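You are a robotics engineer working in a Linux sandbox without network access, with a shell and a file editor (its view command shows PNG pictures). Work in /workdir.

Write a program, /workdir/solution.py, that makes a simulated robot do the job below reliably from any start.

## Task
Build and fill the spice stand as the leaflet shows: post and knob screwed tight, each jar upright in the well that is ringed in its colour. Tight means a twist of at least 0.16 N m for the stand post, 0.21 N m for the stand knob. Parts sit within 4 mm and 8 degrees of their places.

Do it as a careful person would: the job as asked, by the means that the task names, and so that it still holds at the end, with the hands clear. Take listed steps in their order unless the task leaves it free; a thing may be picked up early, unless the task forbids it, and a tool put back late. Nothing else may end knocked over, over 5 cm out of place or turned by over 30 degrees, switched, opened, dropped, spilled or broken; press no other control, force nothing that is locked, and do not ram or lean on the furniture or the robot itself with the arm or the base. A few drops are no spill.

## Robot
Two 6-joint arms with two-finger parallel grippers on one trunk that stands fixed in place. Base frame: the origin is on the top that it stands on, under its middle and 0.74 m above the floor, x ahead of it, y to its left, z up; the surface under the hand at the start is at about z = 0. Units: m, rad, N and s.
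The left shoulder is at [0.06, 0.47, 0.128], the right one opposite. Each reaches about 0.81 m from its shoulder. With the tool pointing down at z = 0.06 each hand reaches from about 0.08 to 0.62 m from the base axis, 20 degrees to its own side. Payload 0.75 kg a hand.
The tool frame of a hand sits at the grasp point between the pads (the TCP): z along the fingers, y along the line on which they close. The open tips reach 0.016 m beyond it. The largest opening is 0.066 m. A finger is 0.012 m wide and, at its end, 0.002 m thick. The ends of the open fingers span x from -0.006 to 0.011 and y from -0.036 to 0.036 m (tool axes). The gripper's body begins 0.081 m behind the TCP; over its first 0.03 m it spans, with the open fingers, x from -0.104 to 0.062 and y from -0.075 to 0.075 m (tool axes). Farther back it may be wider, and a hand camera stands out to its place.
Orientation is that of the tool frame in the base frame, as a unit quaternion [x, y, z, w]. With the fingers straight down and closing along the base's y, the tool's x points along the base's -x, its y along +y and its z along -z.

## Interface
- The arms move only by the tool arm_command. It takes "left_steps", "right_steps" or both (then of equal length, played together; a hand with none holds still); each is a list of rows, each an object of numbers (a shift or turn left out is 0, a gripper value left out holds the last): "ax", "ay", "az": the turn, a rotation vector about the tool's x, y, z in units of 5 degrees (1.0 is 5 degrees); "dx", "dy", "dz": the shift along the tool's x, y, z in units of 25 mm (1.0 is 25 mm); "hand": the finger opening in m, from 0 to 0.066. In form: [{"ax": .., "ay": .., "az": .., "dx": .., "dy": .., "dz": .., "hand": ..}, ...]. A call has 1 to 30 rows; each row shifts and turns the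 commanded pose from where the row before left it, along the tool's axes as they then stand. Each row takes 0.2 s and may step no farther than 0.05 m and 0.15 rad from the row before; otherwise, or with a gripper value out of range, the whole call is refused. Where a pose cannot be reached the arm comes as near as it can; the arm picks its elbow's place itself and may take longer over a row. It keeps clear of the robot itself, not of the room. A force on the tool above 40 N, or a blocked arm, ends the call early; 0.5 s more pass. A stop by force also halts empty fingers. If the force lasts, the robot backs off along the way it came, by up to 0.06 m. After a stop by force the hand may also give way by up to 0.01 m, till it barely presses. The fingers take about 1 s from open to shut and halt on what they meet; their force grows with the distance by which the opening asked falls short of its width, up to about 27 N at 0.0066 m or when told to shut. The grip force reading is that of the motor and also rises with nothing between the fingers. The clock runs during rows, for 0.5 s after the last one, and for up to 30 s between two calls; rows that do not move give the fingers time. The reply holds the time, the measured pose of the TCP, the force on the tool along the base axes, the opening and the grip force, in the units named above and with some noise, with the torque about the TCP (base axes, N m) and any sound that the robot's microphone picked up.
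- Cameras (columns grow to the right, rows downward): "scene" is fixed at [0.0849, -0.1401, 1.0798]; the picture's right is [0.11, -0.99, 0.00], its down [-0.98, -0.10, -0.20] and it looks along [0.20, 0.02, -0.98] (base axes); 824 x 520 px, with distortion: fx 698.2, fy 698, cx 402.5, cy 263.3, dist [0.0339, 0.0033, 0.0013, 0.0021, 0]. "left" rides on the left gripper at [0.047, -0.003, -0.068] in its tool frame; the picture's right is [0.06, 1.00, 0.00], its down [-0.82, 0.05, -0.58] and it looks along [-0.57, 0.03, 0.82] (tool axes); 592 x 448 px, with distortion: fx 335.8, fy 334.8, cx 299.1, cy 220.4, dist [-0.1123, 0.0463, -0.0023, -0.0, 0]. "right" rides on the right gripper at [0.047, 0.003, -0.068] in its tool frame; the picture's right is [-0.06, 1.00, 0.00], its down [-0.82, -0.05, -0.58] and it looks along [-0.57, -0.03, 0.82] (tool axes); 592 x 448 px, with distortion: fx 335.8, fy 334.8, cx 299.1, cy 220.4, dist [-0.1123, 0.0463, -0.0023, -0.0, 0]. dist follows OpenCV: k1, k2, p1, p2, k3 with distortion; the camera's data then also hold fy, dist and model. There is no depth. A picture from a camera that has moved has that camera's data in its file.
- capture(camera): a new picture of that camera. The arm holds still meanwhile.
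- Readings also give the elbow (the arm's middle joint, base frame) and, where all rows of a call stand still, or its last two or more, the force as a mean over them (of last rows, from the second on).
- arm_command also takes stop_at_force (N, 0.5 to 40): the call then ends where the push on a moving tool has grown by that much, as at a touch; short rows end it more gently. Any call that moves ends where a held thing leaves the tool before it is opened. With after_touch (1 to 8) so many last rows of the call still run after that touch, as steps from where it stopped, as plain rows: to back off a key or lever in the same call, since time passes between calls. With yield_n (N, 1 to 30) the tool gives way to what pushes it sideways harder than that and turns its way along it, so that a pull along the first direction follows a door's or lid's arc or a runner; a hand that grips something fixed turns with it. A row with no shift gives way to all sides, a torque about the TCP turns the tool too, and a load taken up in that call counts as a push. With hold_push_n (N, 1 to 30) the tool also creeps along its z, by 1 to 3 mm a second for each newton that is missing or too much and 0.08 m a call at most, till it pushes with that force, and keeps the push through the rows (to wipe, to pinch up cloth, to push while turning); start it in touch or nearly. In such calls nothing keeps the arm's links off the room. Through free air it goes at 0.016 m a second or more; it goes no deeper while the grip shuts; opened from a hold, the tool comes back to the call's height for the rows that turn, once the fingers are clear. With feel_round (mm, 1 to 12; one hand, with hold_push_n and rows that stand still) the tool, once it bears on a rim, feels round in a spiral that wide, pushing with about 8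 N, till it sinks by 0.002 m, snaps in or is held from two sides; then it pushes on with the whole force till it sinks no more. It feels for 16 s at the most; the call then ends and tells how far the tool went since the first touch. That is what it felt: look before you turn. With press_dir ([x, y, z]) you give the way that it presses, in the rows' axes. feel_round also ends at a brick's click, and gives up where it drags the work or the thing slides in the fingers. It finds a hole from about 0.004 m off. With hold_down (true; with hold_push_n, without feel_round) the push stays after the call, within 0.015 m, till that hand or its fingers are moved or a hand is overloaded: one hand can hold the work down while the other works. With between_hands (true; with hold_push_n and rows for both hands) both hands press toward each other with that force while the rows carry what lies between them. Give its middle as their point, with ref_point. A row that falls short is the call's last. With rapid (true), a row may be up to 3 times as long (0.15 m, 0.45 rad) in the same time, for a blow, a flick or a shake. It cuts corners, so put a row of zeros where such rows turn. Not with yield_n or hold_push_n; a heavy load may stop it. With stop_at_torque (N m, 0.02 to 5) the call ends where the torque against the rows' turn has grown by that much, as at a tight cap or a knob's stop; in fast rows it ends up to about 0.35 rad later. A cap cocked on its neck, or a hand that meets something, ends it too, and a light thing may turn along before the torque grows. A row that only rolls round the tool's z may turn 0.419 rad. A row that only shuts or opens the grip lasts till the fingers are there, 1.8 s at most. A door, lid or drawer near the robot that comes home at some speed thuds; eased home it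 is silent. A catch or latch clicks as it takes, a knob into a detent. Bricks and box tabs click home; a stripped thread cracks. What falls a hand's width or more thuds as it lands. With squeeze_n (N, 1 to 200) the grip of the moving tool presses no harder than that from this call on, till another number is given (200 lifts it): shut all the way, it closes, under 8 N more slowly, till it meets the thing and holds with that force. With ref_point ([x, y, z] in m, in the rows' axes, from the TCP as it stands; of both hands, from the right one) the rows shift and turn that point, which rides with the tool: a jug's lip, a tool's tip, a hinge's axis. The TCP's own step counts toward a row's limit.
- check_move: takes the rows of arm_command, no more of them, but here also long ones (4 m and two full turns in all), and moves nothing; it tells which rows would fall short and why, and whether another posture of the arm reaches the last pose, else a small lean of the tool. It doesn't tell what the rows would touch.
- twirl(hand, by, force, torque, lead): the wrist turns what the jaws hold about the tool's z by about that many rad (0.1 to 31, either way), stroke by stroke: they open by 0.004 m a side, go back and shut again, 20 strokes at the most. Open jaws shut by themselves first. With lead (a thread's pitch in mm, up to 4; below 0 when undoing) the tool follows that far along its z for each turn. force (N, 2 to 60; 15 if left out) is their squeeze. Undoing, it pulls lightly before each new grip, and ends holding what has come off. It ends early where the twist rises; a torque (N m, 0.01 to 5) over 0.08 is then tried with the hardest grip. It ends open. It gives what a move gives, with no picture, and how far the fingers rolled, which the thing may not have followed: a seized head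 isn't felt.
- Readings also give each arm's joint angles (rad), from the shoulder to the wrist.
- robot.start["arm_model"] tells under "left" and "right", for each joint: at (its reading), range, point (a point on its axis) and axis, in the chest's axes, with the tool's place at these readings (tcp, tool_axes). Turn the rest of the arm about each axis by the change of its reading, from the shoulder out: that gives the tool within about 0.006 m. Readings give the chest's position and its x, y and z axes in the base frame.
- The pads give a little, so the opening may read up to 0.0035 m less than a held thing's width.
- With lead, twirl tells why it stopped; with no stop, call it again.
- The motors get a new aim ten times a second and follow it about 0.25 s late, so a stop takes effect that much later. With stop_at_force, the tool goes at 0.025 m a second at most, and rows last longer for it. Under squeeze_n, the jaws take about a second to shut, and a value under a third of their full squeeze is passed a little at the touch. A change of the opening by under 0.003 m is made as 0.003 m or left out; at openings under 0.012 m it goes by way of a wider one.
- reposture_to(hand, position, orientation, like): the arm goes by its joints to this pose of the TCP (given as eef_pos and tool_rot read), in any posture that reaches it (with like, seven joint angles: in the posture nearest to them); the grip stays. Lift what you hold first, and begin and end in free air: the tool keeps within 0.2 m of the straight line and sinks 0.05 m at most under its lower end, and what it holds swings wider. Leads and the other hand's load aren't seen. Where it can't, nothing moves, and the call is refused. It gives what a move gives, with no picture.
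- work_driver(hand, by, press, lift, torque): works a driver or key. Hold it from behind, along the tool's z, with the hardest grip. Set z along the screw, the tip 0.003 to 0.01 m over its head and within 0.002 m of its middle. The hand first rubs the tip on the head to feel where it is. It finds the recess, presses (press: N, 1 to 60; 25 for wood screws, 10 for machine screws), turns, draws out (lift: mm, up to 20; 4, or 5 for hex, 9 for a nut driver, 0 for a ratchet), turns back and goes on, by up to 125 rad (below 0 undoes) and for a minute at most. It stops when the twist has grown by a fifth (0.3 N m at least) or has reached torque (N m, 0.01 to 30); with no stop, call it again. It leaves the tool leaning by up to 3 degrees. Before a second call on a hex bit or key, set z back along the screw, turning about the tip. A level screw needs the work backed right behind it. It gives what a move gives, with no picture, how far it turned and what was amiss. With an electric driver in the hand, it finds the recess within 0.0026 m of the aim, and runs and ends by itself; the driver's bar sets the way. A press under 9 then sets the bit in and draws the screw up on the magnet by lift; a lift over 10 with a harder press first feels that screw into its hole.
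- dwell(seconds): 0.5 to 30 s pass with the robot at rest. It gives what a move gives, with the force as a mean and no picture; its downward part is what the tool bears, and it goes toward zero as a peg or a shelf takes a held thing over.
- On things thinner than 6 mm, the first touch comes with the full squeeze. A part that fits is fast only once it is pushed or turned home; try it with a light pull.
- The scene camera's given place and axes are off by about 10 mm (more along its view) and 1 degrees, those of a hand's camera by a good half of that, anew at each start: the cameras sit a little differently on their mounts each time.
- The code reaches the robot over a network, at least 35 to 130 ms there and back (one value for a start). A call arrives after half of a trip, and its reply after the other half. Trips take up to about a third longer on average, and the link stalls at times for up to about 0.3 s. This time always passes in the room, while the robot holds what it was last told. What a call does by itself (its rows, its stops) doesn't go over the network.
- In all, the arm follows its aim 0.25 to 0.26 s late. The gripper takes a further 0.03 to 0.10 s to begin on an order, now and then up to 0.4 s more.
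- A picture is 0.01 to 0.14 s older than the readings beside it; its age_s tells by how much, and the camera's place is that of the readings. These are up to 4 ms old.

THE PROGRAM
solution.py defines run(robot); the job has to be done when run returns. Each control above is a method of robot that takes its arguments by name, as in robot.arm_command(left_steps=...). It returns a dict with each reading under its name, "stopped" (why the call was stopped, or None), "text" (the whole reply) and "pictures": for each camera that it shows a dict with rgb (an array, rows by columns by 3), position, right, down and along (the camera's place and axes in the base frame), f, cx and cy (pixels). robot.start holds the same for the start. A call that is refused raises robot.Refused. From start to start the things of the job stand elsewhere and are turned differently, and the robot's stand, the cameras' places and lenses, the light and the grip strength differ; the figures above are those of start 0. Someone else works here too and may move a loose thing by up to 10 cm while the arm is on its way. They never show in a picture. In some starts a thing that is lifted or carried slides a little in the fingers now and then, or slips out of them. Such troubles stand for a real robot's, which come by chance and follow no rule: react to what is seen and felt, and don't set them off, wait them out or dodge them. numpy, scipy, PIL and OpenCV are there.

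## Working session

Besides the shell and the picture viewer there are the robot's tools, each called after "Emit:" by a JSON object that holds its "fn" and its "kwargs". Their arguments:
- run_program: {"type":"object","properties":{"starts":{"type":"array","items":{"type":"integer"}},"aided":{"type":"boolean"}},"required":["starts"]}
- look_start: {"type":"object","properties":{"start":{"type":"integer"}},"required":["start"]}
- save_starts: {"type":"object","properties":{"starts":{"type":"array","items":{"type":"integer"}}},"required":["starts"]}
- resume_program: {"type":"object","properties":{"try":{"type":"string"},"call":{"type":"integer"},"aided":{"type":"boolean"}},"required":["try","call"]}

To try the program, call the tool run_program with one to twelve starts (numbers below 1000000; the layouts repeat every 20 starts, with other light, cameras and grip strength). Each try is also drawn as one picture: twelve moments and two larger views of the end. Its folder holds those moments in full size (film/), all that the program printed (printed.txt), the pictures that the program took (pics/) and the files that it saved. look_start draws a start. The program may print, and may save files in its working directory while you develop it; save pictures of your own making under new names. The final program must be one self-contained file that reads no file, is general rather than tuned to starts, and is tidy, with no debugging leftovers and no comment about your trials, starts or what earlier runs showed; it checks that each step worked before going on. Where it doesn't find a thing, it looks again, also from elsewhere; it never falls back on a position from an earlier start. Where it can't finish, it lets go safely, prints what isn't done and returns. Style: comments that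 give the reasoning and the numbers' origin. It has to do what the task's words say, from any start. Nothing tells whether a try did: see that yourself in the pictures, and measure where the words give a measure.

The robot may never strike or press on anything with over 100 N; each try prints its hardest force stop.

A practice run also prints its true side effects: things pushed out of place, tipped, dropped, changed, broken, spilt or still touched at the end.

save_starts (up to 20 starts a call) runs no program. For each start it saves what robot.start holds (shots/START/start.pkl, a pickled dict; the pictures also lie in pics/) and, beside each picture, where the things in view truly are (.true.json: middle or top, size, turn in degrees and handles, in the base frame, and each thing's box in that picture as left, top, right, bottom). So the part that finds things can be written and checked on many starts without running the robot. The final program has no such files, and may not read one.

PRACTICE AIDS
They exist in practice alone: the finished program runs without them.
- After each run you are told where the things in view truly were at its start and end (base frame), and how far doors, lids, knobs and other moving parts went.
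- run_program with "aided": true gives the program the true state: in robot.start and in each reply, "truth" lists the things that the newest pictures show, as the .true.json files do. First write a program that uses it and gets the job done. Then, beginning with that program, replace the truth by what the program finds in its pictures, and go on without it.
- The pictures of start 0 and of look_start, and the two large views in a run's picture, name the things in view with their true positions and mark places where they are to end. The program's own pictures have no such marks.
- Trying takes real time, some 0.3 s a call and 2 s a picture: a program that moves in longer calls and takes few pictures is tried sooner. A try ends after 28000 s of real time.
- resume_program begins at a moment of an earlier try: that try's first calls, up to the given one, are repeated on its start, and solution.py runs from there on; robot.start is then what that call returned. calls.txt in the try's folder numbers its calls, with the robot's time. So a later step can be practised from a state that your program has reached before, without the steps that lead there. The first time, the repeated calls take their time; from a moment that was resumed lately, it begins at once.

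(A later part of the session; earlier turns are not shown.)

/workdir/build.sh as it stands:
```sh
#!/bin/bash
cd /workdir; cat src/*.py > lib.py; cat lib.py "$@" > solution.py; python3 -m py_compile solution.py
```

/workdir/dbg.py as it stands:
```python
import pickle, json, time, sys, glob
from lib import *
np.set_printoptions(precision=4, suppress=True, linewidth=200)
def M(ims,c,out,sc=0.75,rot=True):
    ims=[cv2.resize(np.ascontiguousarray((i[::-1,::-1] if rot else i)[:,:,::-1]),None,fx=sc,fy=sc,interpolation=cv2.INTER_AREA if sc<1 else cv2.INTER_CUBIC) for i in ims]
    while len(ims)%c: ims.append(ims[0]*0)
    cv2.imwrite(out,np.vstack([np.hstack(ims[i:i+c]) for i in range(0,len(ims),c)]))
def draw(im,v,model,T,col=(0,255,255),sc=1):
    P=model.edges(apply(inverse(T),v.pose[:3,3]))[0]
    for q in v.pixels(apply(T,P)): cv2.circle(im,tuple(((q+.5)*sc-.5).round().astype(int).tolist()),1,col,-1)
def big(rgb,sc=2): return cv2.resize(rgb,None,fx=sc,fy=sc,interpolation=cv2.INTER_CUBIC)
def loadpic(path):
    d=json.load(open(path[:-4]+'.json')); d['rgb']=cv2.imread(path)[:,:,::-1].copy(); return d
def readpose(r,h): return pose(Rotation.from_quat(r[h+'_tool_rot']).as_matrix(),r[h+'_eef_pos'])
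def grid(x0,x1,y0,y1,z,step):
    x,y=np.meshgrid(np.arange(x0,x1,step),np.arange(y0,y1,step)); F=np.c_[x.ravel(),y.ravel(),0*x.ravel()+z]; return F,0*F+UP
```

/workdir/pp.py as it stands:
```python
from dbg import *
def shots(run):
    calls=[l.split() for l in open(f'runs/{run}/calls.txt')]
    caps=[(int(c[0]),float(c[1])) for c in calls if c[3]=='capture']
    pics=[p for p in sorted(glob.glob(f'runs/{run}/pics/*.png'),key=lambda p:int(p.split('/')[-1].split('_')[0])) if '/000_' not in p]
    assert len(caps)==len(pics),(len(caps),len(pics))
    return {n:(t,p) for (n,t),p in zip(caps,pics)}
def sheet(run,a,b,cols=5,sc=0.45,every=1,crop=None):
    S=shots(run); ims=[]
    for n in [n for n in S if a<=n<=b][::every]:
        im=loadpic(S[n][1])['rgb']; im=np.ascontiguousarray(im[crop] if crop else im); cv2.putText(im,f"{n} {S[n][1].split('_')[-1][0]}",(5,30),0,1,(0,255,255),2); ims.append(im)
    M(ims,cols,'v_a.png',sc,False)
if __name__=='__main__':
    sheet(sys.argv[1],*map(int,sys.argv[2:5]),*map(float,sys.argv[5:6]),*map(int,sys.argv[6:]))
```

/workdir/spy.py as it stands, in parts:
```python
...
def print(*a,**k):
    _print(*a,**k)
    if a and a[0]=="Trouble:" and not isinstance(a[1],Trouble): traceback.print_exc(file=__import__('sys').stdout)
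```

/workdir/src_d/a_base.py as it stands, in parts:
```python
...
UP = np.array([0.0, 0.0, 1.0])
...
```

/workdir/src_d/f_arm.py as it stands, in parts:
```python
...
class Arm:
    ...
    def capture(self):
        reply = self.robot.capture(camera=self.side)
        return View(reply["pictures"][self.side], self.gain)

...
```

Emit:
{"fn": "run_program", "kwargs": {"starts": [210,211,212,213,214,215,216,217,218,219], "aided": false}}

```text
start 210: the program ran to its end; ended at 1306 s after 781 calls; force stops 0; side effects: none; picture: runs/035_start210/film.png
truly, at the start (base frame, m): spice stand foot middle [0.332, -0.112, 0.022], turned -86.0 degrees; spice tier middle [0.349, -0.449, 0.014], turned -65.0 degrees; green oregano jar middle [0.305, 0.168, 0.042], turned 3.0 degrees; white sea salt jar middle [0.22, 0.228, 0.042], turned 10.0 degrees; red paprika jar middle [0.39, 0.108, 0.042], turned 17.0 degrees; blue thyme jar middle [0.283, 0.31, 0.042], turned 24.0 degrees; yellow mustard jar middle [0.368, 0.251, 0.042], turned 3.0 degrees; brown cumin jar middle [0.242, 0.086, 0.042], turned 10.0 degrees; orange cayenne jar middle [0.209, 0.299, 0.042], turned 17.0 degrees; purple sage jar middle [0.316, 0.097, 0.042], turned 24.0 degrees; black allspice jar middle [0.231, 0.157, 0.042], turned 3.0 degrees; teal parsley jar middle [0.357, 0.322, 0.042], turned 10.0 degrees; pink ginger jar middle [0.294, 0.239, 0.042], turned 17.0 degrees; stand post middle [0.403, -0.309, 0.074], turned -90.0 degrees; stand knob middle [0.293, -0.309, 0.023], turned -90.0 degrees; pale blue jar tray middle [0.299, 0.204, 0.006], turned -81.0 degrees
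truly, at the end (base frame, m): spice stand foot middle [0.33, -0.113, 0.022], turned -85.0 degrees; spice tier middle [0.33, -0.113, 0.143], turned -86.0 degrees; green oregano jar middle [0.336, -0.178, 0.048], turned -56.0 degrees; white sea salt jar middle [0.391, -0.141, 0.048], turned 70.0 degrees; blue thyme jar middle [0.326, -0.048, 0.048], turned -34.0 degrees; yellow mustard jar middle [0.272, -0.085, 0.048], turned 32.0 degrees; brown cumin jar middle [0.276, -0.149, 0.048], turned -34.0 degrees; orange cayenne jar middle [0.388, -0.108, 0.176], turned -87.0 degrees; purple sage jar middle [0.342, -0.057, 0.176], turned 99.0 degrees; black allspice jar middle [0.282, -0.083, 0.176], turned -12.0 degrees; teal parsley jar middle [0.287, -0.149, 0.176], turned -95.0 degrees; pink ginger jar middle [0.351, -0.164, 0.176], turned -43.0 degrees; stand knob middle [0.33, -0.113, 0.172], turned -94.0 degrees; cream parts tray middle [0.349, -0.409, 0.01], turned -90.0 degrees; pale blue jar tray middle [0.299, 0.204, 0.006], turned -81.0 degrees
Trouble: not where expected: green jar
The stand is built and filled.

start 211: the program ran to its end; ended at 1138 s after 698 calls; force stops 0; side effects: none; picture: runs/035_start211/film.png
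truly, at the start (base frame, m): spice stand foot middle [0.332, -0.112, 0.022], turned -86.0 degrees; spice tier middle [0.342, -0.442, 0.014], turned -59.0 degrees; green oregano jar middle [0.337, 0.128, 0.042], turned -6.0 degrees; white sea salt jar middle [0.262, 0.2, 0.042], turned 1.0 degrees; red paprika jar middle [0.412, 0.055, 0.042], turned 8.0 degrees; blue thyme jar middle [0.337, 0.272, 0.042], turned 15.0 degrees; yellow mustard jar middle [0.412, 0.199, 0.042], turned -6.0 degrees; brown cumin jar middle [0.262, 0.056, 0.042], turned 1.0 degrees; orange cayenne jar middle [0.262, 0.272, 0.042], turned 8.0 degrees; purple sage jar middle [0.337, 0.056, 0.042], turned 15.0 degrees; black allspice jar middle [0.262, 0.128, 0.042], turned -6.0 degrees; teal parsley jar middle [0.412, 0.271, 0.042], turned 1.0 degrees; pink ginger jar middle [0.337, 0.2, 0.042], turned 8.0 degrees; stand post middle [0.383, -0.297, 0.074], turned -84.0 degrees; stand knob middle [0.273, -0.308, 0.023], turned -84.0 degrees; pale blue jar tray middle [0.337, 0.164, 0.006], turned -90.0 degrees
truly, at the end (base frame, m): spice stand foot middle [0.332, -0.112, 0.022], turned -86.0 degrees; spice tier middle [0.331, -0.112, 0.143], turned -90.0 degrees; green oregano jar middle [0.336, -0.177, 0.048], turned -36.0 degrees; white sea salt jar middle [0.392, -0.141, 0.048], turned 61.0 degrees; blue thyme jar middle [0.327, -0.047, 0.048], turned -46.0 degrees; yellow mustard jar middle [0.272, -0.084, 0.048], turned -111.0 degrees; brown cumin jar middle [0.277, -0.148, 0.048], turned -44.0 degrees; orange cayenne jar middle [0.389, -0.112, 0.176], turned -55.0 degrees; purple sage jar middle [0.348, -0.059, 0.176], turned -31.0 degrees; black allspice jar middle [0.283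, -0.078, 0.176], turned -8.0 degrees; teal parsley jar middle [0.286, -0.145, 0.176], turned -91.0 degrees; pink ginger jar middle [0.348, -0.167, 0.176], turned -38.0 degrees; stand knob middle [0.332, -0.112, 0.172], turned -93.0 degrees; cream parts tray middle [0.338, -0.402, 0.01], turned -84.0 degrees; pale blue jar tray middle [0.337, 0.164, 0.006], turned -90.0 degrees
The stand is built and filled.

start 212: the program ran to its end; ended at 928 s after 426 calls; force stops 0; side effects: none; picture: runs/035_start212/film.png
truly, at the start (base frame, m): spice stand foot middle [0.332, -0.112, 0.022], turned -86.0 degrees; spice tier middle [0.335, -0.437, 0.014], turned -67.0 degrees; green oregano jar middle [0.329, 0.149, 0.042], turned -1.0 degrees; white sea salt jar middle [0.248, 0.214, 0.042], turned 6.0 degrees; red paprika jar middle [0.41, 0.084, 0.042], turned 13.0 degrees; blue thyme jar middle [0.317, 0.292, 0.042], turned 20.0 degrees; yellow mustard jar middle [0.398, 0.227, 0.042], turned -1.0 degrees; brown cumin jar middle [0.261, 0.071, 0.042], turned 6.0 degrees; orange cayenne jar middle [0.242, 0.286, 0.042], turned 13.0 degrees; purple sage jar middle [0.336, 0.077, 0.042], turned 20.0 degrees; black allspice jar middle [0.255, 0.142, 0.042], turned -1.0 degrees; teal parsley jar middle [0.392, 0.299, 0.042], turned 6.0 degrees; pink ginger jar middle [0.323, 0.221, 0.042], turned 13.0 degrees; stand post middle [0.395, -0.299, 0.074], turned -92.0 degrees; spice leaflet middle [0.598, -0.091, 0.133], turned -86.0 degrees; pale blue jar tray middle [0.326, 0.185, 0.006], turned -85.0 degrees
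truly, at the end (base frame, m): spice stand foot middle [0.332, -0.112, 0.022], turned -86.0 degrees; spice tier middle [0.335, -0.437, 0.014], turned -67.0 degrees; green oregano jar middle [0.336, -0.177, 0.048], turned -166.0 degrees; white sea salt jar middle [0.303, 0.186, 0.042], turned 5.0 degrees; red paprika jar middle [0.41, 0.084, 0.042], turned 13.0 degrees; blue thyme jar middle [0.317, 0.292, 0.042], turned 20.0 degrees; yellow mustard jar middle [0.398, 0.227, 0.042], turned -1.0 degrees; brown cumin jar middle [0.278, -0.147, 0.048], turned -39.0 degrees; orange cayenne jar middle [0.242, 0.286, 0.042], turned 13.0 degrees; purple sage jar middle [0.336, 0.077, 0.042], turned 20.0 degrees; black allspice jar middle [0.255, 0.142, 0.042], turned -1.0 degrees; teal parsley jar middle [0.392, 0.299, 0.042], turned 6.0 degrees; pink ginger jar middle [0.323, 0.221, 0.042], turned 13.0 degrees; stand post middle [0.332, -0.112, 0.098], turned -77.0 degrees; stand knob middle [0.285, -0.295, 0.023], turned -92.0 degrees; cream parts tray middle [0.336, -0.397, 0.01], turned -92.0 degrees
Trouble: the left arm found no clear way
Trouble: the left arm found no clear way
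Trouble: the left arm found no clear way
Trouble: the left arm found no clear way
Trouble: the left arm found no clear way
Trouble: the left arm found no clear way
Trouble: the left arm found no clear way
Trouble: the left arm found no clear way
Trouble: the left arm found no clear way
Trouble: the left arm found no clear way
Trouble: the left arm found no clear way
Trouble: the left arm found no clear way
Trouble: the left arm found no clear way
Trouble: the left arm found no clear way
Trouble: the left arm found no clear way
Trouble: the left arm found no clear way
Trouble: the left arm found no clear way
Trouble: the left arm found no clear way
Trouble: the left arm found no clear way
Trouble: the left arm found no clear way
Trouble: the left arm found no clear way
Trouble: the left arm found no clear way
Trouble: the left arm found no clear way
Trouble: the left arm found no clear way
Trouble: the left arm found no clear way
Trouble: the left arm found no clear way
Trouble: the left arm found no clear way
Trouble: the left arm found no clear way
Trouble: the left arm found no clear way
Trouble: the left arm found no clear way
Trouble: the left arm found no clear way
Trouble: the left arm found no clear way
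Trouble: the left arm found no clear way
Trouble: the left arm found no clear way
Trouble: the left arm found no clear way
Trouble: the left arm found no clear way
Trouble: the left arm found no clear way
Trouble: the left arm found no clear way
Trouble: the left arm found no clear way
Trouble: the left arm found no clear way
Trouble: the left arm found no clear way
Trouble: the left arm found no clear way
Trouble: the left arm found no clear way
Trouble: the left arm found no clear way
Trouble: the left arm found no clear way
Trouble: the left arm found no clear way
Trouble: the left arm found no clear way
Trouble: the left arm found no clear way
Trouble: the left arm found no clear way
Trouble: the left arm found no clear way
Trouble: the left arm found no clear way
Trouble: the left arm found no clear way
Trouble: the left arm found no clear way
Trouble: the left arm found no clear way
Trouble: the left arm found no clear way
Trouble: the left arm found no clear way
Trouble: the left arm found no clear way
Trouble: the left arm found no clear way
Not in place: black jar, blue jar, knob, orange jar, pink jar, purple jar, red jar, teal jar, tier, white jar, yellow jar

start 213: the program ran to its end; ended at 1263 s after 760 calls; force stops 0; side effects: none; picture: runs/035_start213/film.png
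truly, at the start (base frame, m): spice stand foot middle [0.346, -0.062, 0.022], turned -88.0 degrees; spice tier middle [0.346, -0.396, 0.014], turned -64.0 degrees; green oregano jar middle [0.32, 0.219, 0.042], turned -8.0 degrees; white sea salt jar middle [0.247, 0.293, 0.042], turned -1.0 degrees; red paprika jar middle [0.393, 0.144, 0.042], turned 6.0 degrees; blue thyme jar middle [0.324, 0.363, 0.042], turned 13.0 degrees; yellow mustard jar middle [0.397, 0.288, 0.042], turned -8.0 degrees; brown cumin jar middle [0.243, 0.149, 0.042], turned -1.0 degrees; orange cayenne jar middle [0.249, 0.365, 0.042], turned 6.0 degrees; purple sage jar middle [0.318, 0.147, 0.042], turned 13.0 degrees; black allspice jar middle [0.245, 0.221, 0.042], turned -8.0 degrees; teal parsley jar middle [0.399, 0.36, 0.042], turned -1.0 degrees; pink ginger jar middle [0.322, 0.291, 0.042], turned 6.0 degrees; stand post middle [0.399, -0.255, 0.074], turned -89.0 degrees; stand knob middle [0.289, -0.256, 0.023], turned -89.0 degrees; pale blue jar tray middle [0.321, 0.255, 0.006], turned -92.0 degrees
truly, at the end (base frame, m): spice stand foot middle [0.344, -0.074, 0.022], turned -92.0 degrees; spice tier middle [0.344, -0.074, 0.143], turned -95.0 degrees; green oregano jar middle [0.343, -0.14, 0.048], turned -54.0 degrees; white sea salt jar middle [0.4, -0.108, 0.048], turned 28.0 degrees; blue thyme jar middle [0.347, -0.008, 0.048], turned -48.0 degrees; yellow mustard jar middle [0.289, -0.04, 0.048], turned -23.0 degrees; brown cumin jar middle [0.287, -0.104, 0.048], turned -47.0 degrees; orange cayenne jar middle [0.4, -0.079, 0.176], turned -123.0 degrees; purple sage jar middle [0.365, -0.022, 0.176], turned -46.0 degrees; black allspice jar middle [0.302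, -0.037, 0.176], turned -4.0 degrees; teal parsley jar middle [0.295, -0.103, 0.176], turned 162.0 degrees; pink ginger jar middle [0.357, -0.128, 0.176], turned -54.0 degrees; stand knob middle [0.344, -0.074, 0.172], turned -95.0 degrees; cream parts tray middle [0.346, -0.356, 0.01], turned -89.0 degrees; pale blue jar tray middle [0.321, 0.255, 0.006], turned -92.0 degrees
Trouble: the left hand has no room for the teal jar
The stand is built and filled.

start 214: the program ran to its end; ended at 1251 s after 750 calls; force stops 0; side effects: none; picture: runs/035_start214/film.png
truly, at the start (base frame, m): spice stand foot middle [0.332, -0.112, 0.022], turned -86.0 degrees; spice tier middle [0.335, -0.455, 0.014], turned -68.0 degrees; green oregano jar middle [0.32, 0.158, 0.042], turned 4.0 degrees; white sea salt jar middle [0.233, 0.217, 0.042], turned 11.0 degrees; red paprika jar middle [0.406, 0.1, 0.042], turned 18.0 degrees; blue thyme jar middle [0.295, 0.3, 0.042], turned 25.0 degrees; yellow mustard jar middle [0.381, 0.242, 0.042], turned 4.0 degrees; brown cumin jar middle [0.258, 0.075, 0.042], turned 11.0 degrees; orange cayenne jar middle [0.221, 0.287, 0.042], turned 18.0 degrees; purple sage jar middle [0.332, 0.088, 0.042], turned 25.0 degrees; black allspice jar middle [0.246, 0.146, 0.042], turned 4.0 degrees; teal parsley jar middle [0.369, 0.313, 0.042], turned 11.0 degrees; pink ginger jar middle [0.307, 0.229, 0.042], turned 18.0 degrees; stand post middle [0.396, -0.318, 0.074], turned -93.0 degrees; stand knob middle [0.286, -0.313, 0.023], turned -93.0 degrees; pale blue jar tray middle [0.313, 0.194, 0.006], turned -80.0 degrees
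truly, at the end (base frame, m): spice stand foot middle [0.329, -0.114, 0.022], turned -86.0 degrees; spice tier middle [0.329, -0.114, 0.143], turned -83.0 degrees; green oregano jar middle [0.335, -0.179, 0.048], turned 51.0 degrees; white sea salt jar middle [0.388, -0.141, 0.048], turned 72.0 degrees; blue thyme jar middle [0.325, -0.05, 0.048], turned -34.0 degrees; yellow mustard jar middle [0.27, -0.086, 0.048], turned 20.0 degrees; brown cumin jar middle [0.276, -0.151, 0.048], turned -33.0 degrees; orange cayenne jar middle [0.386, -0.107, 0.176], turned -41.0 degrees; purple sage jar middle [0.341, -0.058, 0.176], turned 10.0 degrees; black allspice jar middle [0.28, -0.087, 0.176], turned -11.0 degrees; teal parsley jar middle [0.288, -0.152, 0.176], turned -80.0 degrees; pink ginger jar middle [0.353, -0.165, 0.176], turned -27.0 degrees; stand knob middle [0.329, -0.114, 0.172], turned 104.0 degrees; cream parts tray middle [0.337, -0.415, 0.01], turned -93.0 degrees; pale blue jar tray middle [0.313, 0.194, 0.006], turned -80.0 degrees
The stand is built and filled.

start 215: the program ran to its end; ended at 1258 s after 785 calls; force stops 0; side effects: none; picture: runs/035_start215/film.png
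truly, at the start (base frame, m): spice stand foot middle [0.332, -0.112, 0.022], turned -86.0 degrees; spice tier middle [0.341, -0.437, 0.014], turned -62.0 degrees; green oregano jar middle [0.324, 0.173, 0.042], turned 0.0 degrees; white sea salt jar middle [0.242, 0.237, 0.042], turned 7.0 degrees; red paprika jar middle [0.405, 0.108, 0.042], turned 14.0 degrees; blue thyme jar middle [0.31, 0.316, 0.042], turned 21.0 degrees; yellow mustard jar middle [0.392, 0.252, 0.042], turned 0.0 degrees; brown cumin jar middle [0.256, 0.094, 0.042], turned 7.0 degrees; orange cayenne jar middle [0.235, 0.309, 0.042], turned 14.0 degrees; purple sage jar middle [0.331, 0.101, 0.042], turned 21.0 degrees; black allspice jar middle [0.249, 0.166, 0.042], turned 0.0 degrees; teal parsley jar middle [0.385, 0.323, 0.042], turned 7.0 degrees; pink ginger jar middle [0.317, 0.244, 0.042], turned 14.0 degrees; stand post middle [0.389, -0.294, 0.074], turned -87.0 degrees; pale blue jar tray middle [0.32, 0.209, 0.006], turned -84.0 degrees; spice leaflet middle [0.6, -0.066, 0.133], turned -89.0 degrees
truly, at the end (base frame, m): spice stand foot middle [0.331, -0.112, 0.022], turned -86.0 degrees; spice tier middle [0.331, -0.111, 0.143], turned -84.0 degrees; green oregano jar middle [0.336, -0.177, 0.048], turned -41.0 degrees; white sea salt jar middle [0.391, -0.141, 0.048], turned 40.0 degrees; red paprika jar middle [0.386, -0.076, 0.048], turned -61.0 degrees; blue thyme jar middle [0.328, -0.047, 0.048], turned -36.0 degrees; yellow mustard jar middle [0.273, -0.083, 0.048], turned -15.0 degrees; brown cumin jar middle [0.277, -0.147, 0.048], turned -53.0 degrees; orange cayenne jar middle [0.388, -0.105, 0.176], turned -47.0 degrees; purple sage jar middle [0.344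, -0.057, 0.176], turned -9.0 degrees; black allspice jar middle [0.281, -0.083, 0.176], turned -17.0 degrees; teal parsley jar middle [0.289, -0.148, 0.176], turned -70.0 degrees; pink ginger jar middle [0.353, -0.163, 0.176], turned -31.0 degrees; stand knob middle [0.331, -0.112, 0.172], turned -89.0 degrees; cream parts tray middle [0.339, -0.397, 0.01], turned -87.0 degrees; pale blue jar tray middle [0.32, 0.209, 0.006], turned -84.0 degrees
The stand is built and filled.

start 216: the program ran to its end; ended at 1509 s after 941 calls; force stops 0; side effects: none; picture: runs/035_start216/film.png
truly, at the start (base frame, m): spice stand foot middle [0.332, -0.012, 0.022], turned -86.0 degrees; spice tier middle [0.355, -0.366, 0.014], turned -64.0 degrees; green oregano jar middle [0.337, 0.267, 0.042], turned -6.0 degrees; white sea salt jar middle [0.262, 0.339, 0.042], turned 1.0 degrees; red paprika jar middle [0.412, 0.196, 0.042], turned 8.0 degrees; blue thyme jar middle [0.336, 0.411, 0.042], turned 15.0 degrees; yellow mustard jar middle [0.412, 0.34, 0.042], turned -6.0 degrees; brown cumin jar middle [0.262, 0.195, 0.042], turned 1.0 degrees; orange cayenne jar middle [0.261, 0.411, 0.042], turned 8.0 degrees; purple sage jar middle [0.337, 0.195, 0.042], turned 15.0 degrees; black allspice jar middle [0.262, 0.267, 0.042], turned -6.0 degrees; teal parsley jar middle [0.411, 0.412, 0.042], turned 1.0 degrees; pink ginger jar middle [0.337, 0.339, 0.042], turned 8.0 degrees; stand post middle [0.407, -0.225, 0.074], turned -89.0 degrees; stand knob middle [0.297, -0.227, 0.023], turned -89.0 degrees; cream parts tray middle [0.354, -0.326, 0.01], turned -89.0 degrees
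truly, at the end (base frame, m): spice stand foot middle [0.312, -0.027, 0.022], turned -80.0 degrees; spice tier middle [0.311, -0.027, 0.143], turned -78.0 degrees; blue thyme jar middle [0.301, 0.037, 0.048], turned -52.0 degrees; yellow mustard jar middle [0.25, -0.005, 0.048], turned -13.0 degrees; brown cumin jar middle [0.262, -0.07, 0.048], turned 54.0 degrees; orange cayenne jar middle [0.367, -0.015, 0.176], turned -52.0 degrees; purple sage jar middle [0.317, 0.028, 0.176], turned -27.0 degrees; black allspice jar middle [0.259, -0.005, 0.176], turned -22.0 degrees; teal parsley jar middle [0.272, -0.071, 0.176], turned -71.0 degrees; pink ginger jar middle [0.34, -0.077, 0.176], turned -23.0 degrees; stand knob middle [0.312, -0.027, 0.172], turned -83.0 degrees; cream parts tray middle [0.354, -0.326, 0.01], turned -89.0 degrees; pale blue jar tray middle [0.337, 0.303, 0.006], turned -90.0 degrees
Trouble: the foot is not where it was
Trouble: not where expected: foot
Trouble: the foot is not where it was
Trouble: not where expected: foot
Trouble: the foot is not where it was
Trouble: not where expected: foot
Trouble: the foot is not where it was
Trouble: not where expected: foot
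Trouble: the foot is not where it was
Trouble: not where expected: foot
Trouble: the foot is not where it was
Trouble: not where expected: foot
Trouble: the fingers stand 0 mm apart: they don't hold the purple jar
The stand is built and filled.

start 217: the program ran to its end; ended at 2193 s after 1276 calls; force stops 0; side effects: none; picture: runs/035_start217/film.png
truly, at the start (base frame, m): spice stand foot middle [0.338, -0.113, 0.022], turned -86.0 degrees; spice tier middle [0.336, -0.474, 0.014], turned -55.0 degrees; green oregano jar middle [0.345, 0.143, 0.042], turned -7.0 degrees; white sea salt jar middle [0.272, 0.217, 0.042], turned 0.0 degrees; red paprika jar middle [0.418, 0.069, 0.042], turned 7.0 degrees; blue thyme jar middle [0.348, 0.287, 0.042], turned 14.0 degrees; yellow mustard jar middle [0.422, 0.213, 0.042], turned -7.0 degrees; brown cumin jar middle [0.268, 0.073, 0.042], turned 0.0 degrees; orange cayenne jar middle [0.273, 0.289, 0.042], turned 7.0 degrees; purple sage jar middle [0.343, 0.071, 0.042], turned 14.0 degrees; black allspice jar middle [0.27, 0.145, 0.042], turned -7.0 degrees; teal parsley jar middle [0.423, 0.285, 0.042], turned 0.0 degrees; pink ginger jar middle [0.347, 0.215, 0.042], turned 7.0 degrees; stand post middle [0.367, -0.327, 0.074], turned -80.0 degrees; stand knob middle [0.258, -0.346, 0.023], turned -80.0 degrees; pale blue jar tray middle [0.346, 0.179, 0.006], turned -91.0 degrees
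truly, at the end (base frame, m): spice stand foot middle [0.338, -0.115, 0.022], turned -87.0 degrees; spice tier middle [0.338, -0.115, 0.143], turned -87.0 degrees; green oregano jar middle [0.342, -0.18, 0.048], turned -54.0 degrees; white sea salt jar middle [0.397, -0.144, 0.048], turned -4.0 degrees; red paprika jar middle [0.393, -0.08, 0.048], turned -54.0 degrees; blue thyme jar middle [0.335, -0.05, 0.048], turned -33.0 degrees; yellow mustard jar middle [0.278, -0.087, 0.048], turned -100.0 degrees; brown cumin jar middle [0.284, -0.151, 0.048], turned -46.0 degrees; orange cayenne jar middle [0.395, -0.11, 0.176], turned -38.0 degrees; purple sage jar middle [0.321, 0.072, 0.042], turned 70.0 degrees; black allspice jar middle [0.308, -0.08, 0.173], turned -11.0 degrees; teal parsley jar middle [0.295, -0.151, 0.176], turned -69.0 degrees; pink ginger jar middle [0.36, -0.167, 0.176], turned -23.0 degrees; stand post middle [0.338, -0.115, 0.098], turned -66.0 degrees; stand knob middle [0.338, -0.115, 0.172], turned -84.0 degrees; cream parts tray middle [0.33, -0.435, 0.01], turned -80.0 degrees
Trouble: the left arm was stopped on its way: stopped in row 3 (left hand): the held thing left the tool; the commanded pose is now the measured one
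Trouble: the left arm was stopped on its way: stopped in row 8 (left hand): the held thing left the tool; the commanded pose is now the measured one
Trouble: the black jar is not seen in its place
Trouble: the right hand has no room for the black jar
Trouble: there is no way to bring the black jar to its place
Trouble: the right hand has no room where it is to go
Trouble: the right hand has no room where it is to go
Trouble: the right hand has no room where it is to go
Trouble: there is no way to bring the black jar to its place
Trouble: there is no way to bring the black jar to its place
Trouble: there is no way to bring the black jar to its place
Trouble: the right hand has no room where it is to go
Trouble: the right hand has no room where it is to go
Trouble: the right hand has no room where it is to go
Trouble: there is no way to bring the black jar to its place
Trouble: there is no way to bring the black jar to its place
Trouble: there is no way to bring the black jar to its place
Trouble: the right hand has no room where it is to go
Trouble: the right hand has no room where it is to go
Trouble: the right hand has no room where it is to go
Trouble: there is no way to bring the black jar to its place
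Trouble: there is no way to bring the black jar to its place
Trouble: there is no way to bring the black jar to its place
Trouble: the right hand has no room where it is to go
Trouble: the right hand has no room where it is to go
Trouble: the right hand has no room where it is to go
Trouble: there is no way to bring the black jar to its place
Trouble: there is no way to bring the black jar to its place
Trouble: there is no way to bring the black jar to its place
Trouble: the right hand has no room where it is to go
Trouble: the right hand has no room where it is to go
Trouble: the right hand has no room where it is to go
Trouble: there is no way to bring the black jar to its place
Not in place: black jar, purple jar

start 218: the program ran to its end; ended at 1256 s after 766 calls; force stops 0; side effects: none; picture: runs/035_start218/film.png
truly, at the start (base frame, m): spice stand foot middle [0.332, -0.112, 0.022], turned -86.0 degrees; spice tier middle [0.341, -0.454, 0.014], turned -65.0 degrees; green oregano jar middle [0.319, 0.174, 0.042], turned -5.0 degrees; white sea salt jar middle [0.242, 0.245, 0.042], turned 2.0 degrees; red paprika jar middle [0.395, 0.104, 0.042], turned 9.0 degrees; blue thyme jar middle [0.316, 0.318, 0.042], turned 16.0 degrees; yellow mustard jar middle [0.392, 0.248, 0.042], turned -5.0 degrees; brown cumin jar middle [0.245, 0.101, 0.042], turned 2.0 degrees; orange cayenne jar middle [0.241, 0.317, 0.042], turned 9.0 degrees; purple sage jar middle [0.32, 0.102, 0.042], turned 16.0 degrees; black allspice jar middle [0.244, 0.173, 0.042], turned -5.0 degrees; teal parsley jar middle [0.391, 0.32, 0.042], turned 2.0 degrees; pink ginger jar middle [0.317, 0.246, 0.042], turned 9.0 degrees; stand post middle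 [0.395, -0.313, 0.074], turned -90.0 degrees; pale blue jar tray middle [0.318, 0.21, 0.006], turned -89.0 degrees; spice leaflet middle [0.591, 0.022, 0.133], turned -92.0 degrees
truly, at the end (base frame, m): spice stand foot middle [0.332, -0.113, 0.022], turned -86.0 degrees; spice tier middle [0.331, -0.112, 0.143], turned -84.0 degrees; green oregano jar middle [0.337, -0.177, 0.048], turned -50.0 degrees; white sea salt jar middle [0.392, -0.142, 0.048], turned -27.0 degrees; blue thyme jar middle [0.328, -0.048, 0.048], turned -29.0 degrees; yellow mustard jar middle [0.272, -0.084, 0.048], turned -111.0 degrees; brown cumin jar middle [0.277, -0.148, 0.048], turned -56.0 degrees; orange cayenne jar middle [0.389, -0.106, 0.176], turned -67.0 degrees; purple sage jar middle [0.342, -0.057, 0.176], turned -30.0 degrees; black allspice jar middle [0.283, -0.084, 0.176], turned -37.0 degrees; teal parsley jar middle [0.289, -0.15, 0.176], turned -88.0 degrees; pink ginger jar middle [0.355, -0.164, 0.176], turned -52.0 degrees; stand knob middle [0.332, -0.113, 0.172], turned -93.0 degrees; cream parts tray middle [0.341, -0.414, 0.01], turned -90.0 degrees; pale blue jar tray middle [0.318, 0.21, 0.006], turned -89.0 degrees
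The stand is built and filled.

start 219: the program ran to its end; ended at 1271 s after 766 calls; force stops 0; side effects: none; picture: runs/035_start219/film.png
truly, at the start (base frame, m): spice stand foot middle [0.332, -0.012, 0.022], turned -86.0 degrees; spice tier middle [0.348, -0.34, 0.014], turned -61.0 degrees; green oregano jar middle [0.33, 0.262, 0.042], turned 1.0 degrees; white sea salt jar middle [0.247, 0.325, 0.042], turned 8.0 degrees; red paprika jar middle [0.413, 0.199, 0.042], turned 15.0 degrees; blue thyme jar middle [0.314, 0.405, 0.042], turned 22.0 degrees; yellow mustard jar middle [0.396, 0.342, 0.042], turned 1.0 degrees; brown cumin jar middle [0.264, 0.182, 0.042], turned 8.0 degrees; orange cayenne jar middle [0.239, 0.396, 0.042], turned 15.0 degrees; purple sage jar middle [0.339, 0.191, 0.042], turned 22.0 degrees; black allspice jar middle [0.256, 0.253, 0.042], turned 1.0 degrees; teal parsley jar middle [0.388, 0.414, 0.042], turned 8.0 degrees; pink ginger jar middle [0.322, 0.334, 0.042], turned 15.0 degrees; stand post middle [0.392, -0.197, 0.074], turned -86.0 degrees; stand knob middle [0.282, -0.205, 0.023], turned -86.0 degrees; cream parts tray middle [0.345, -0.301, 0.01], turned -86.0 degrees
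truly, at the end (base frame, m): spice stand foot middle [0.334, -0.017, 0.022], turned -95.0 degrees; spice tier middle [0.333, -0.017, 0.143], turned -99.0 degrees; green oregano jar middle [0.329, -0.082, 0.048], turned -90.0 degrees; yellow mustard jar middle [0.28, 0.02, 0.048], turned -105.0 degrees; brown cumin jar middle [0.275, -0.045, 0.048], turned 52.0 degrees; orange cayenne jar middle [0.391, -0.025, 0.176], turned 44.0 degrees; purple sage jar middle [0.359, 0.033, 0.176], turned -55.0 degrees; black allspice jar middle [0.293, 0.022, 0.176], turned -15.0 degrees; teal parsley jar middle [0.283, -0.044, 0.176], turned -32.0 degrees; pink ginger jar middle [0.343, -0.075, 0.176], turned -15.0 degrees; stand knob middle [0.334, -0.017, 0.172], turned -76.0 degrees; pale blue jar tray middle [0.326, 0.298, 0.006], turned -83.0 degrees; cream parts tray middle [0.345, -0.3, 0.01], turned -86.0 degrees
Trouble: the tier doesn't go down into its place
Trouble: the fingers stand 0 mm apart: they don't hold the teal jar
The stand is built and filled.
```

```bash
cd /workdir && sed -n 235,300p runs/035_start212/calls.txt | awk '{printf "%s:%s:%s  ",$1,$2,substr($4,1,4)}'; echo; python3 pp.py 035_start212 225 330 6 0.45
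```

```text
235:411.4:arm_  236:413.5:arm_  237:413.6:capt  238:415.0:arm_  239:417.9:arm_  240:418.0:capt  241:419.5:arm_  242:422.0:arm_  243:425.2:arm_  244:427.1:arm_  245:427.2:capt  246:429.0:arm_  247:429.1:capt  248:432.2:arm_  249:432.4:capt  250:435.9:arm_  251:436.0:capt  252:437.4:arm_  253:439.4:arm_  254:439.6:capt  255:444.2:arm_  256:449.5:arm_  257:449.6:capt  258:454.9:arm_  259:459.2:arm_  260:459.3:capt  261:465.3:arm_  262:466.5:arm_  263:470.4:arm_  264:470.5:capt  265:472.0:dwel  266:473.1:dwel  267:475.1:arm_  268:475.3:capt  269:478.0:arm_  270:478.1:capt  271:483.3:arm_  272:489.4:arm_  273:489.6:capt  274:491.3:arm_  275:491.4:capt  276:498.3:arm_  277:501.4:arm_  278:501.5:capt  279:504.6:arm_  280:504.8:capt  281:507.5:arm_  282:507.6:capt  283:510.3:arm_  284:510.4:capt  285:513.1:arm_  286:513.2:capt  287:517.9:arm_  288:522.2:arm_  289:522.3:capt  290:528.5:arm_  291:529.6:arm_  292:533.6:arm_  293:533.8:capt  294:535.0:arm_  295:537.6:arm_  296:537.7:capt  297:539.1:arm_  298:539.2:capt  299:540.7:arm_  300:543.1:arm_  
```

View /workdir/v_a.png

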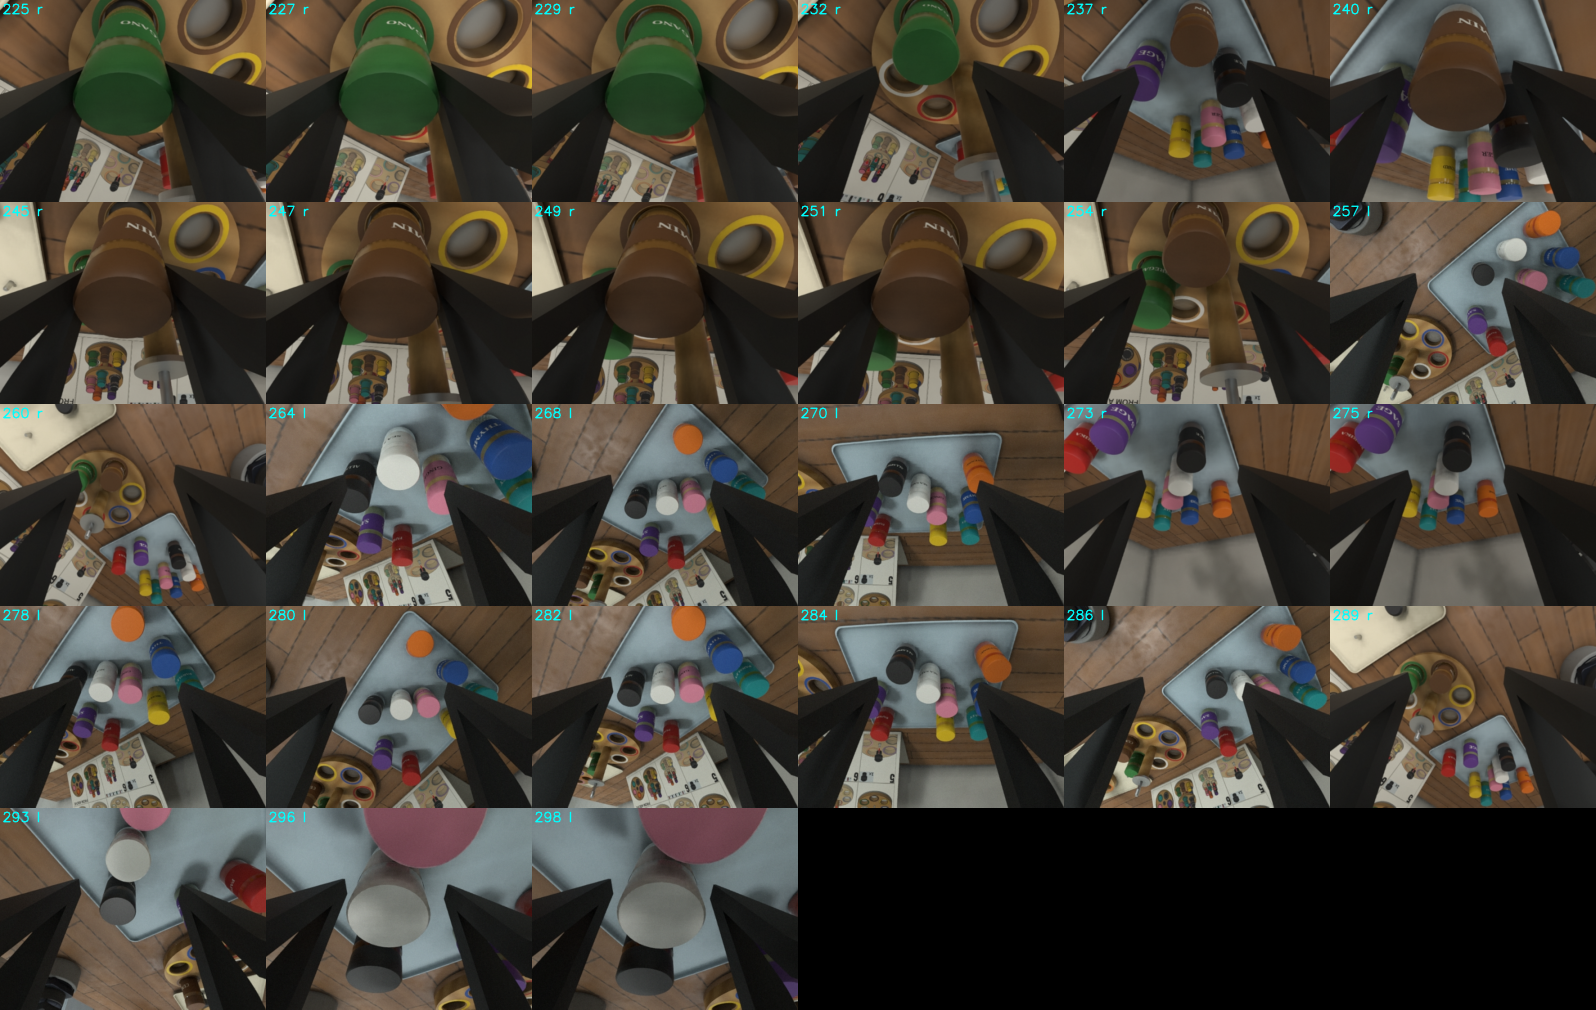

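View /workdir/runs/035_start212/film.png

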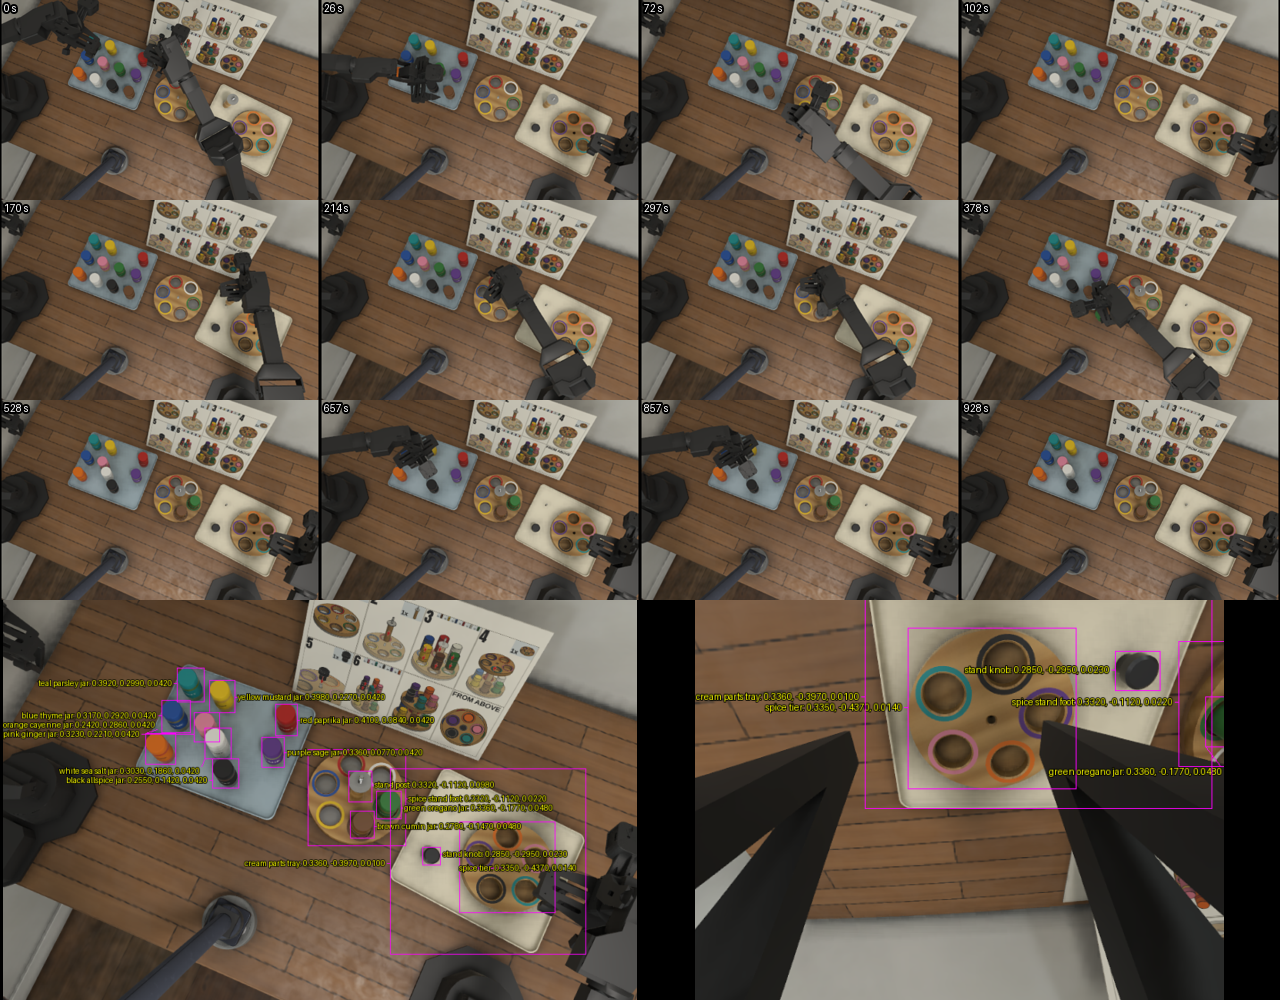

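```bash
cd /workdir && grep -n dwell runs/035_start217/calls.txt | awk '{printf "%s:%s  ",$1,$2}' | cut -c1-600; echo; grep -n dwell runs/035_start216/calls.txt | awk '{printf "%s:%s  ",$1,$2}' | cut -c1-600; echo;  grep -n dwell runs/035_start219/calls.txt | awk '{printf "%s:%s  ",$1,$2}' | cut -c1-600; echo; cat runs/035_start217/calls.txt | head -3
```

```text
357:357:607.2  359:359:610.1  625:625:1039.4  627:627:1042.1  765:765:1281.2  767:767:1284.0  806:806:1414.4  807:807:1415.4  814:814:1437.0  815:815:1438.1  827:827:1454.2  828:828:1455.3  848:848:1479.2  849:849:1480.3  870:870:1505.6  871:871:1506.7  887:887:1539.4  888:888:1540.5  897:897:1562.3  898:898:1563.3  907:907:1585.2  908:908:1586.3  919:919:1601.7  920:920:1602.8  939:939:1625.5  940:940:1626.6  967:967:1684.2  968:968:1685.3  985:985:1720.1  986:986:1721.2  995:995:1743.1  996:996:1744.1  1005:1005:1766.0  1006:1006:1767.0  1020:1020:1786.7  1021:1021:1787.8  1039:1039:1811.2  

412:412:683.4  413:413:684.4  423:423:703.6  424:424:704.7  443:443:737.7  444:444:738.8  455:455:759.5  456:456:760.5  473:473:793.0  474:474:794.1  484:484:812.5  485:485:813.5  503:503:845.9  504:504:847.0  515:515:868.0  516:516:869.0  536:536:906.1  537:537:907.1  547:547:925.3  548:548:926.3  565:565:961.7  566:566:962.7  577:577:982.4  578:578:983.4  897:897:1430.1  899:899:1432.7  

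456:456:784.1  457:457:785.2  663:663:1091.7  665:665:1094.4  

1 3.5 s arm_command
2 4.2 s reposture_to
3 6.8 s arm_command
```

```bash
cd /workdir && sed -n 745,806p runs/035_start217/calls.txt | awk '{printf "%s:%s:%s  ",$1,$2,substr($4,1,4)}'; python3 pp.py 035_start217 748 830 6 0.45
```

```text
745:1252.0:arm_  746:1255.0:arm_  747:1255.0:capt  748:1256.4:arm_  749:1258.6:arm_  750:1262.1:arm_  751:1264.5:arm_  752:1264.6:capt  753:1266.3:arm_  754:1267.8:arm_  755:1267.9:capt  756:1268.8:arm_  757:1268.8:capt  758:1272.8:arm_  759:1272.9:capt  760:1276.8:arm_  761:1276.9:capt  762:1278.1:arm_  763:1279.9:arm_  764:1280.0:capt  765:1281.2:dwel  766:1282.9:arm_  767:1284.0:dwel  768:1290.6:arm_  769:1295.1:arm_  770:1295.2:capt  771:1297.5:arm_  772:1297.6:capt  773:1302.3:arm_  774:1307.8:arm_  775:1307.9:capt  776:1310.6:arm_  777:1310.7:capt  778:1316.4:arm_  779:1321.3:arm_  780:1321.4:capt  781:1329.4:arm_  782:1329.5:capt  783:1339.8:arm_  784:1345.1:arm_  785:1345.1:capt  786:1352.9:arm_  787:1353.0:capt  788:1363.5:arm_  789:1367.0:arm_  790:1367.1:capt  791:1374.8:arm_  792:1374.8:capt  793:1382.9:arm_  794:1382.9:capt  795:1385.2:arm_  796:1385.3:capt  797:1390.9:arm_  798:1395.2:arm_  799:1395.3:capt  800:1399.5:arm_  801:1404.0:arm_  802:1404.1:capt  803:1410.5:arm_  804:1413.1:arm_  805:1413.2:capt  806:1414.4:dwel  
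```

View /workdir/v_a.png

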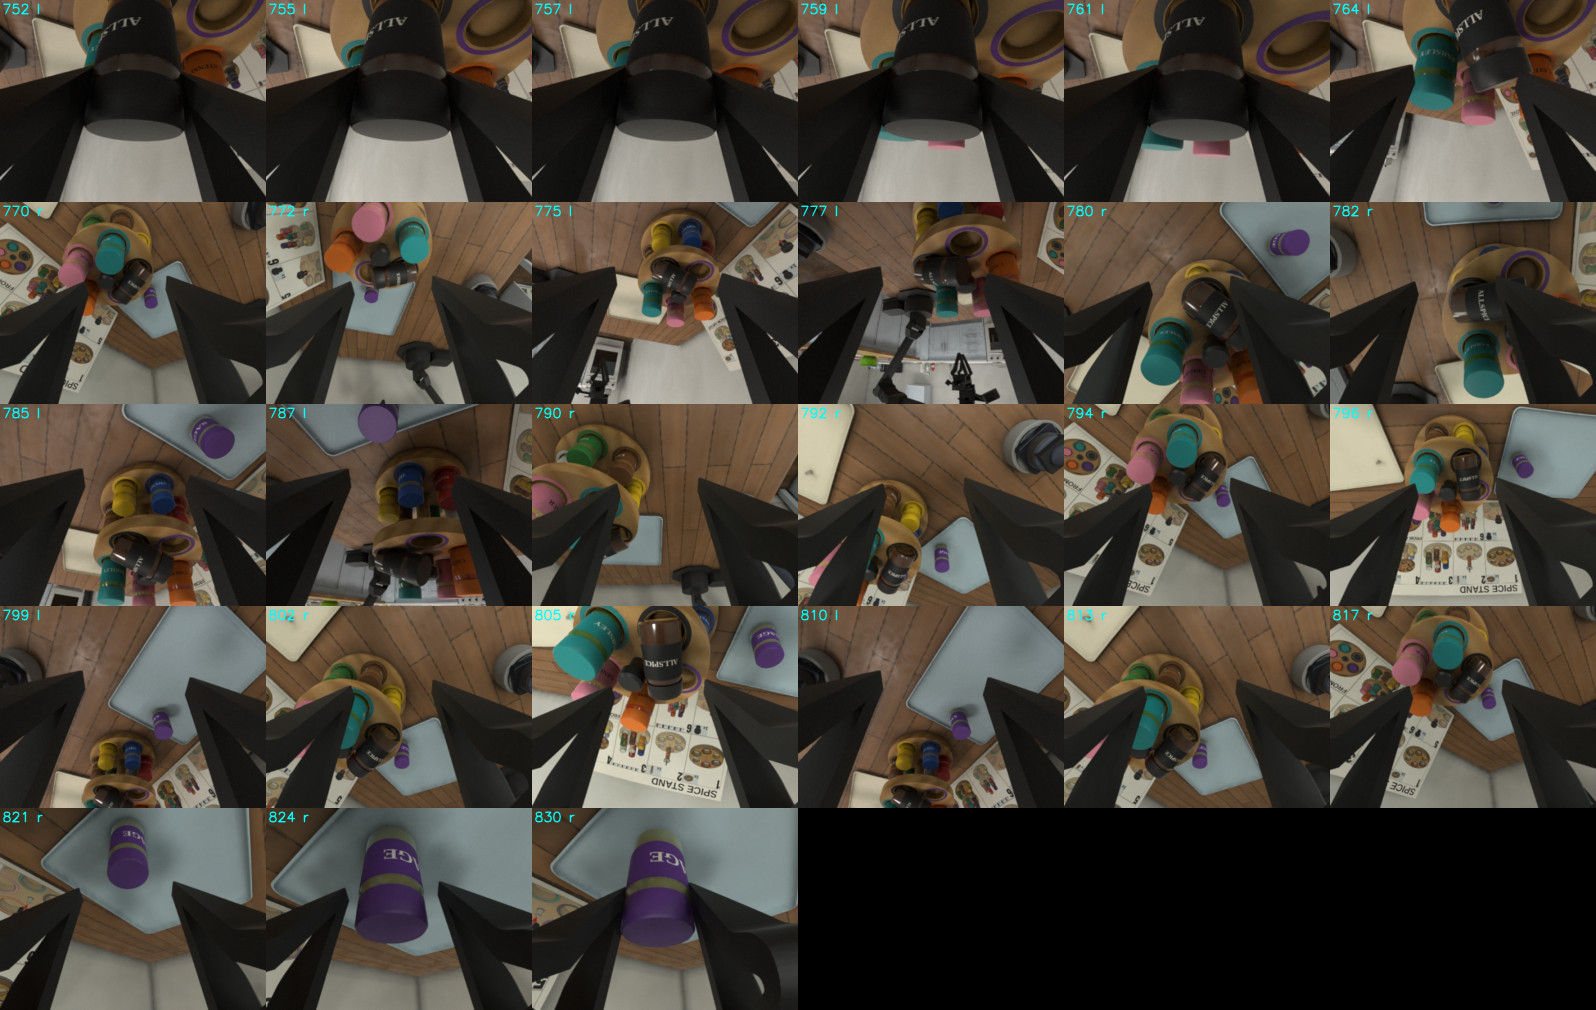

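```bash
cd /workdir && cat > x14.py <<'E'
def run(robot):
    def show(tag,r):
        t={x['name']:x for x in r.get('truth',[])}
        j=t.get('black allspice jar')
        print(tag,r['time_s'],r['left_eef_pos'],r['left_tool_rot'],r['left_finger_gap'],r['left_contact_force'],r['left_ft_torque'],j and (j['centre'],j['tilt']),r.get('stopped'))
    show('start',robot.start)
    r=robot.arm_command(left_steps=[{"hand":0.052},{}]); show('open',r)
    r=robot.capture(camera='left'); show('pic',r)
    R=Rotation.from_quat(r['left_tool_rot']).as_matrix(); d=R.T@UP*0.01/0.025
    for i in range(5):
        r=robot.arm_command(left_steps=[dict(dx=d[0]/2,dy=d[1]/2,dz=d[2]/2)]*2); show('rise',r)
        r=robot.capture(camera='left'); show('pic',r)
E
./build.sh x14.py
```

```text
(no output)
```

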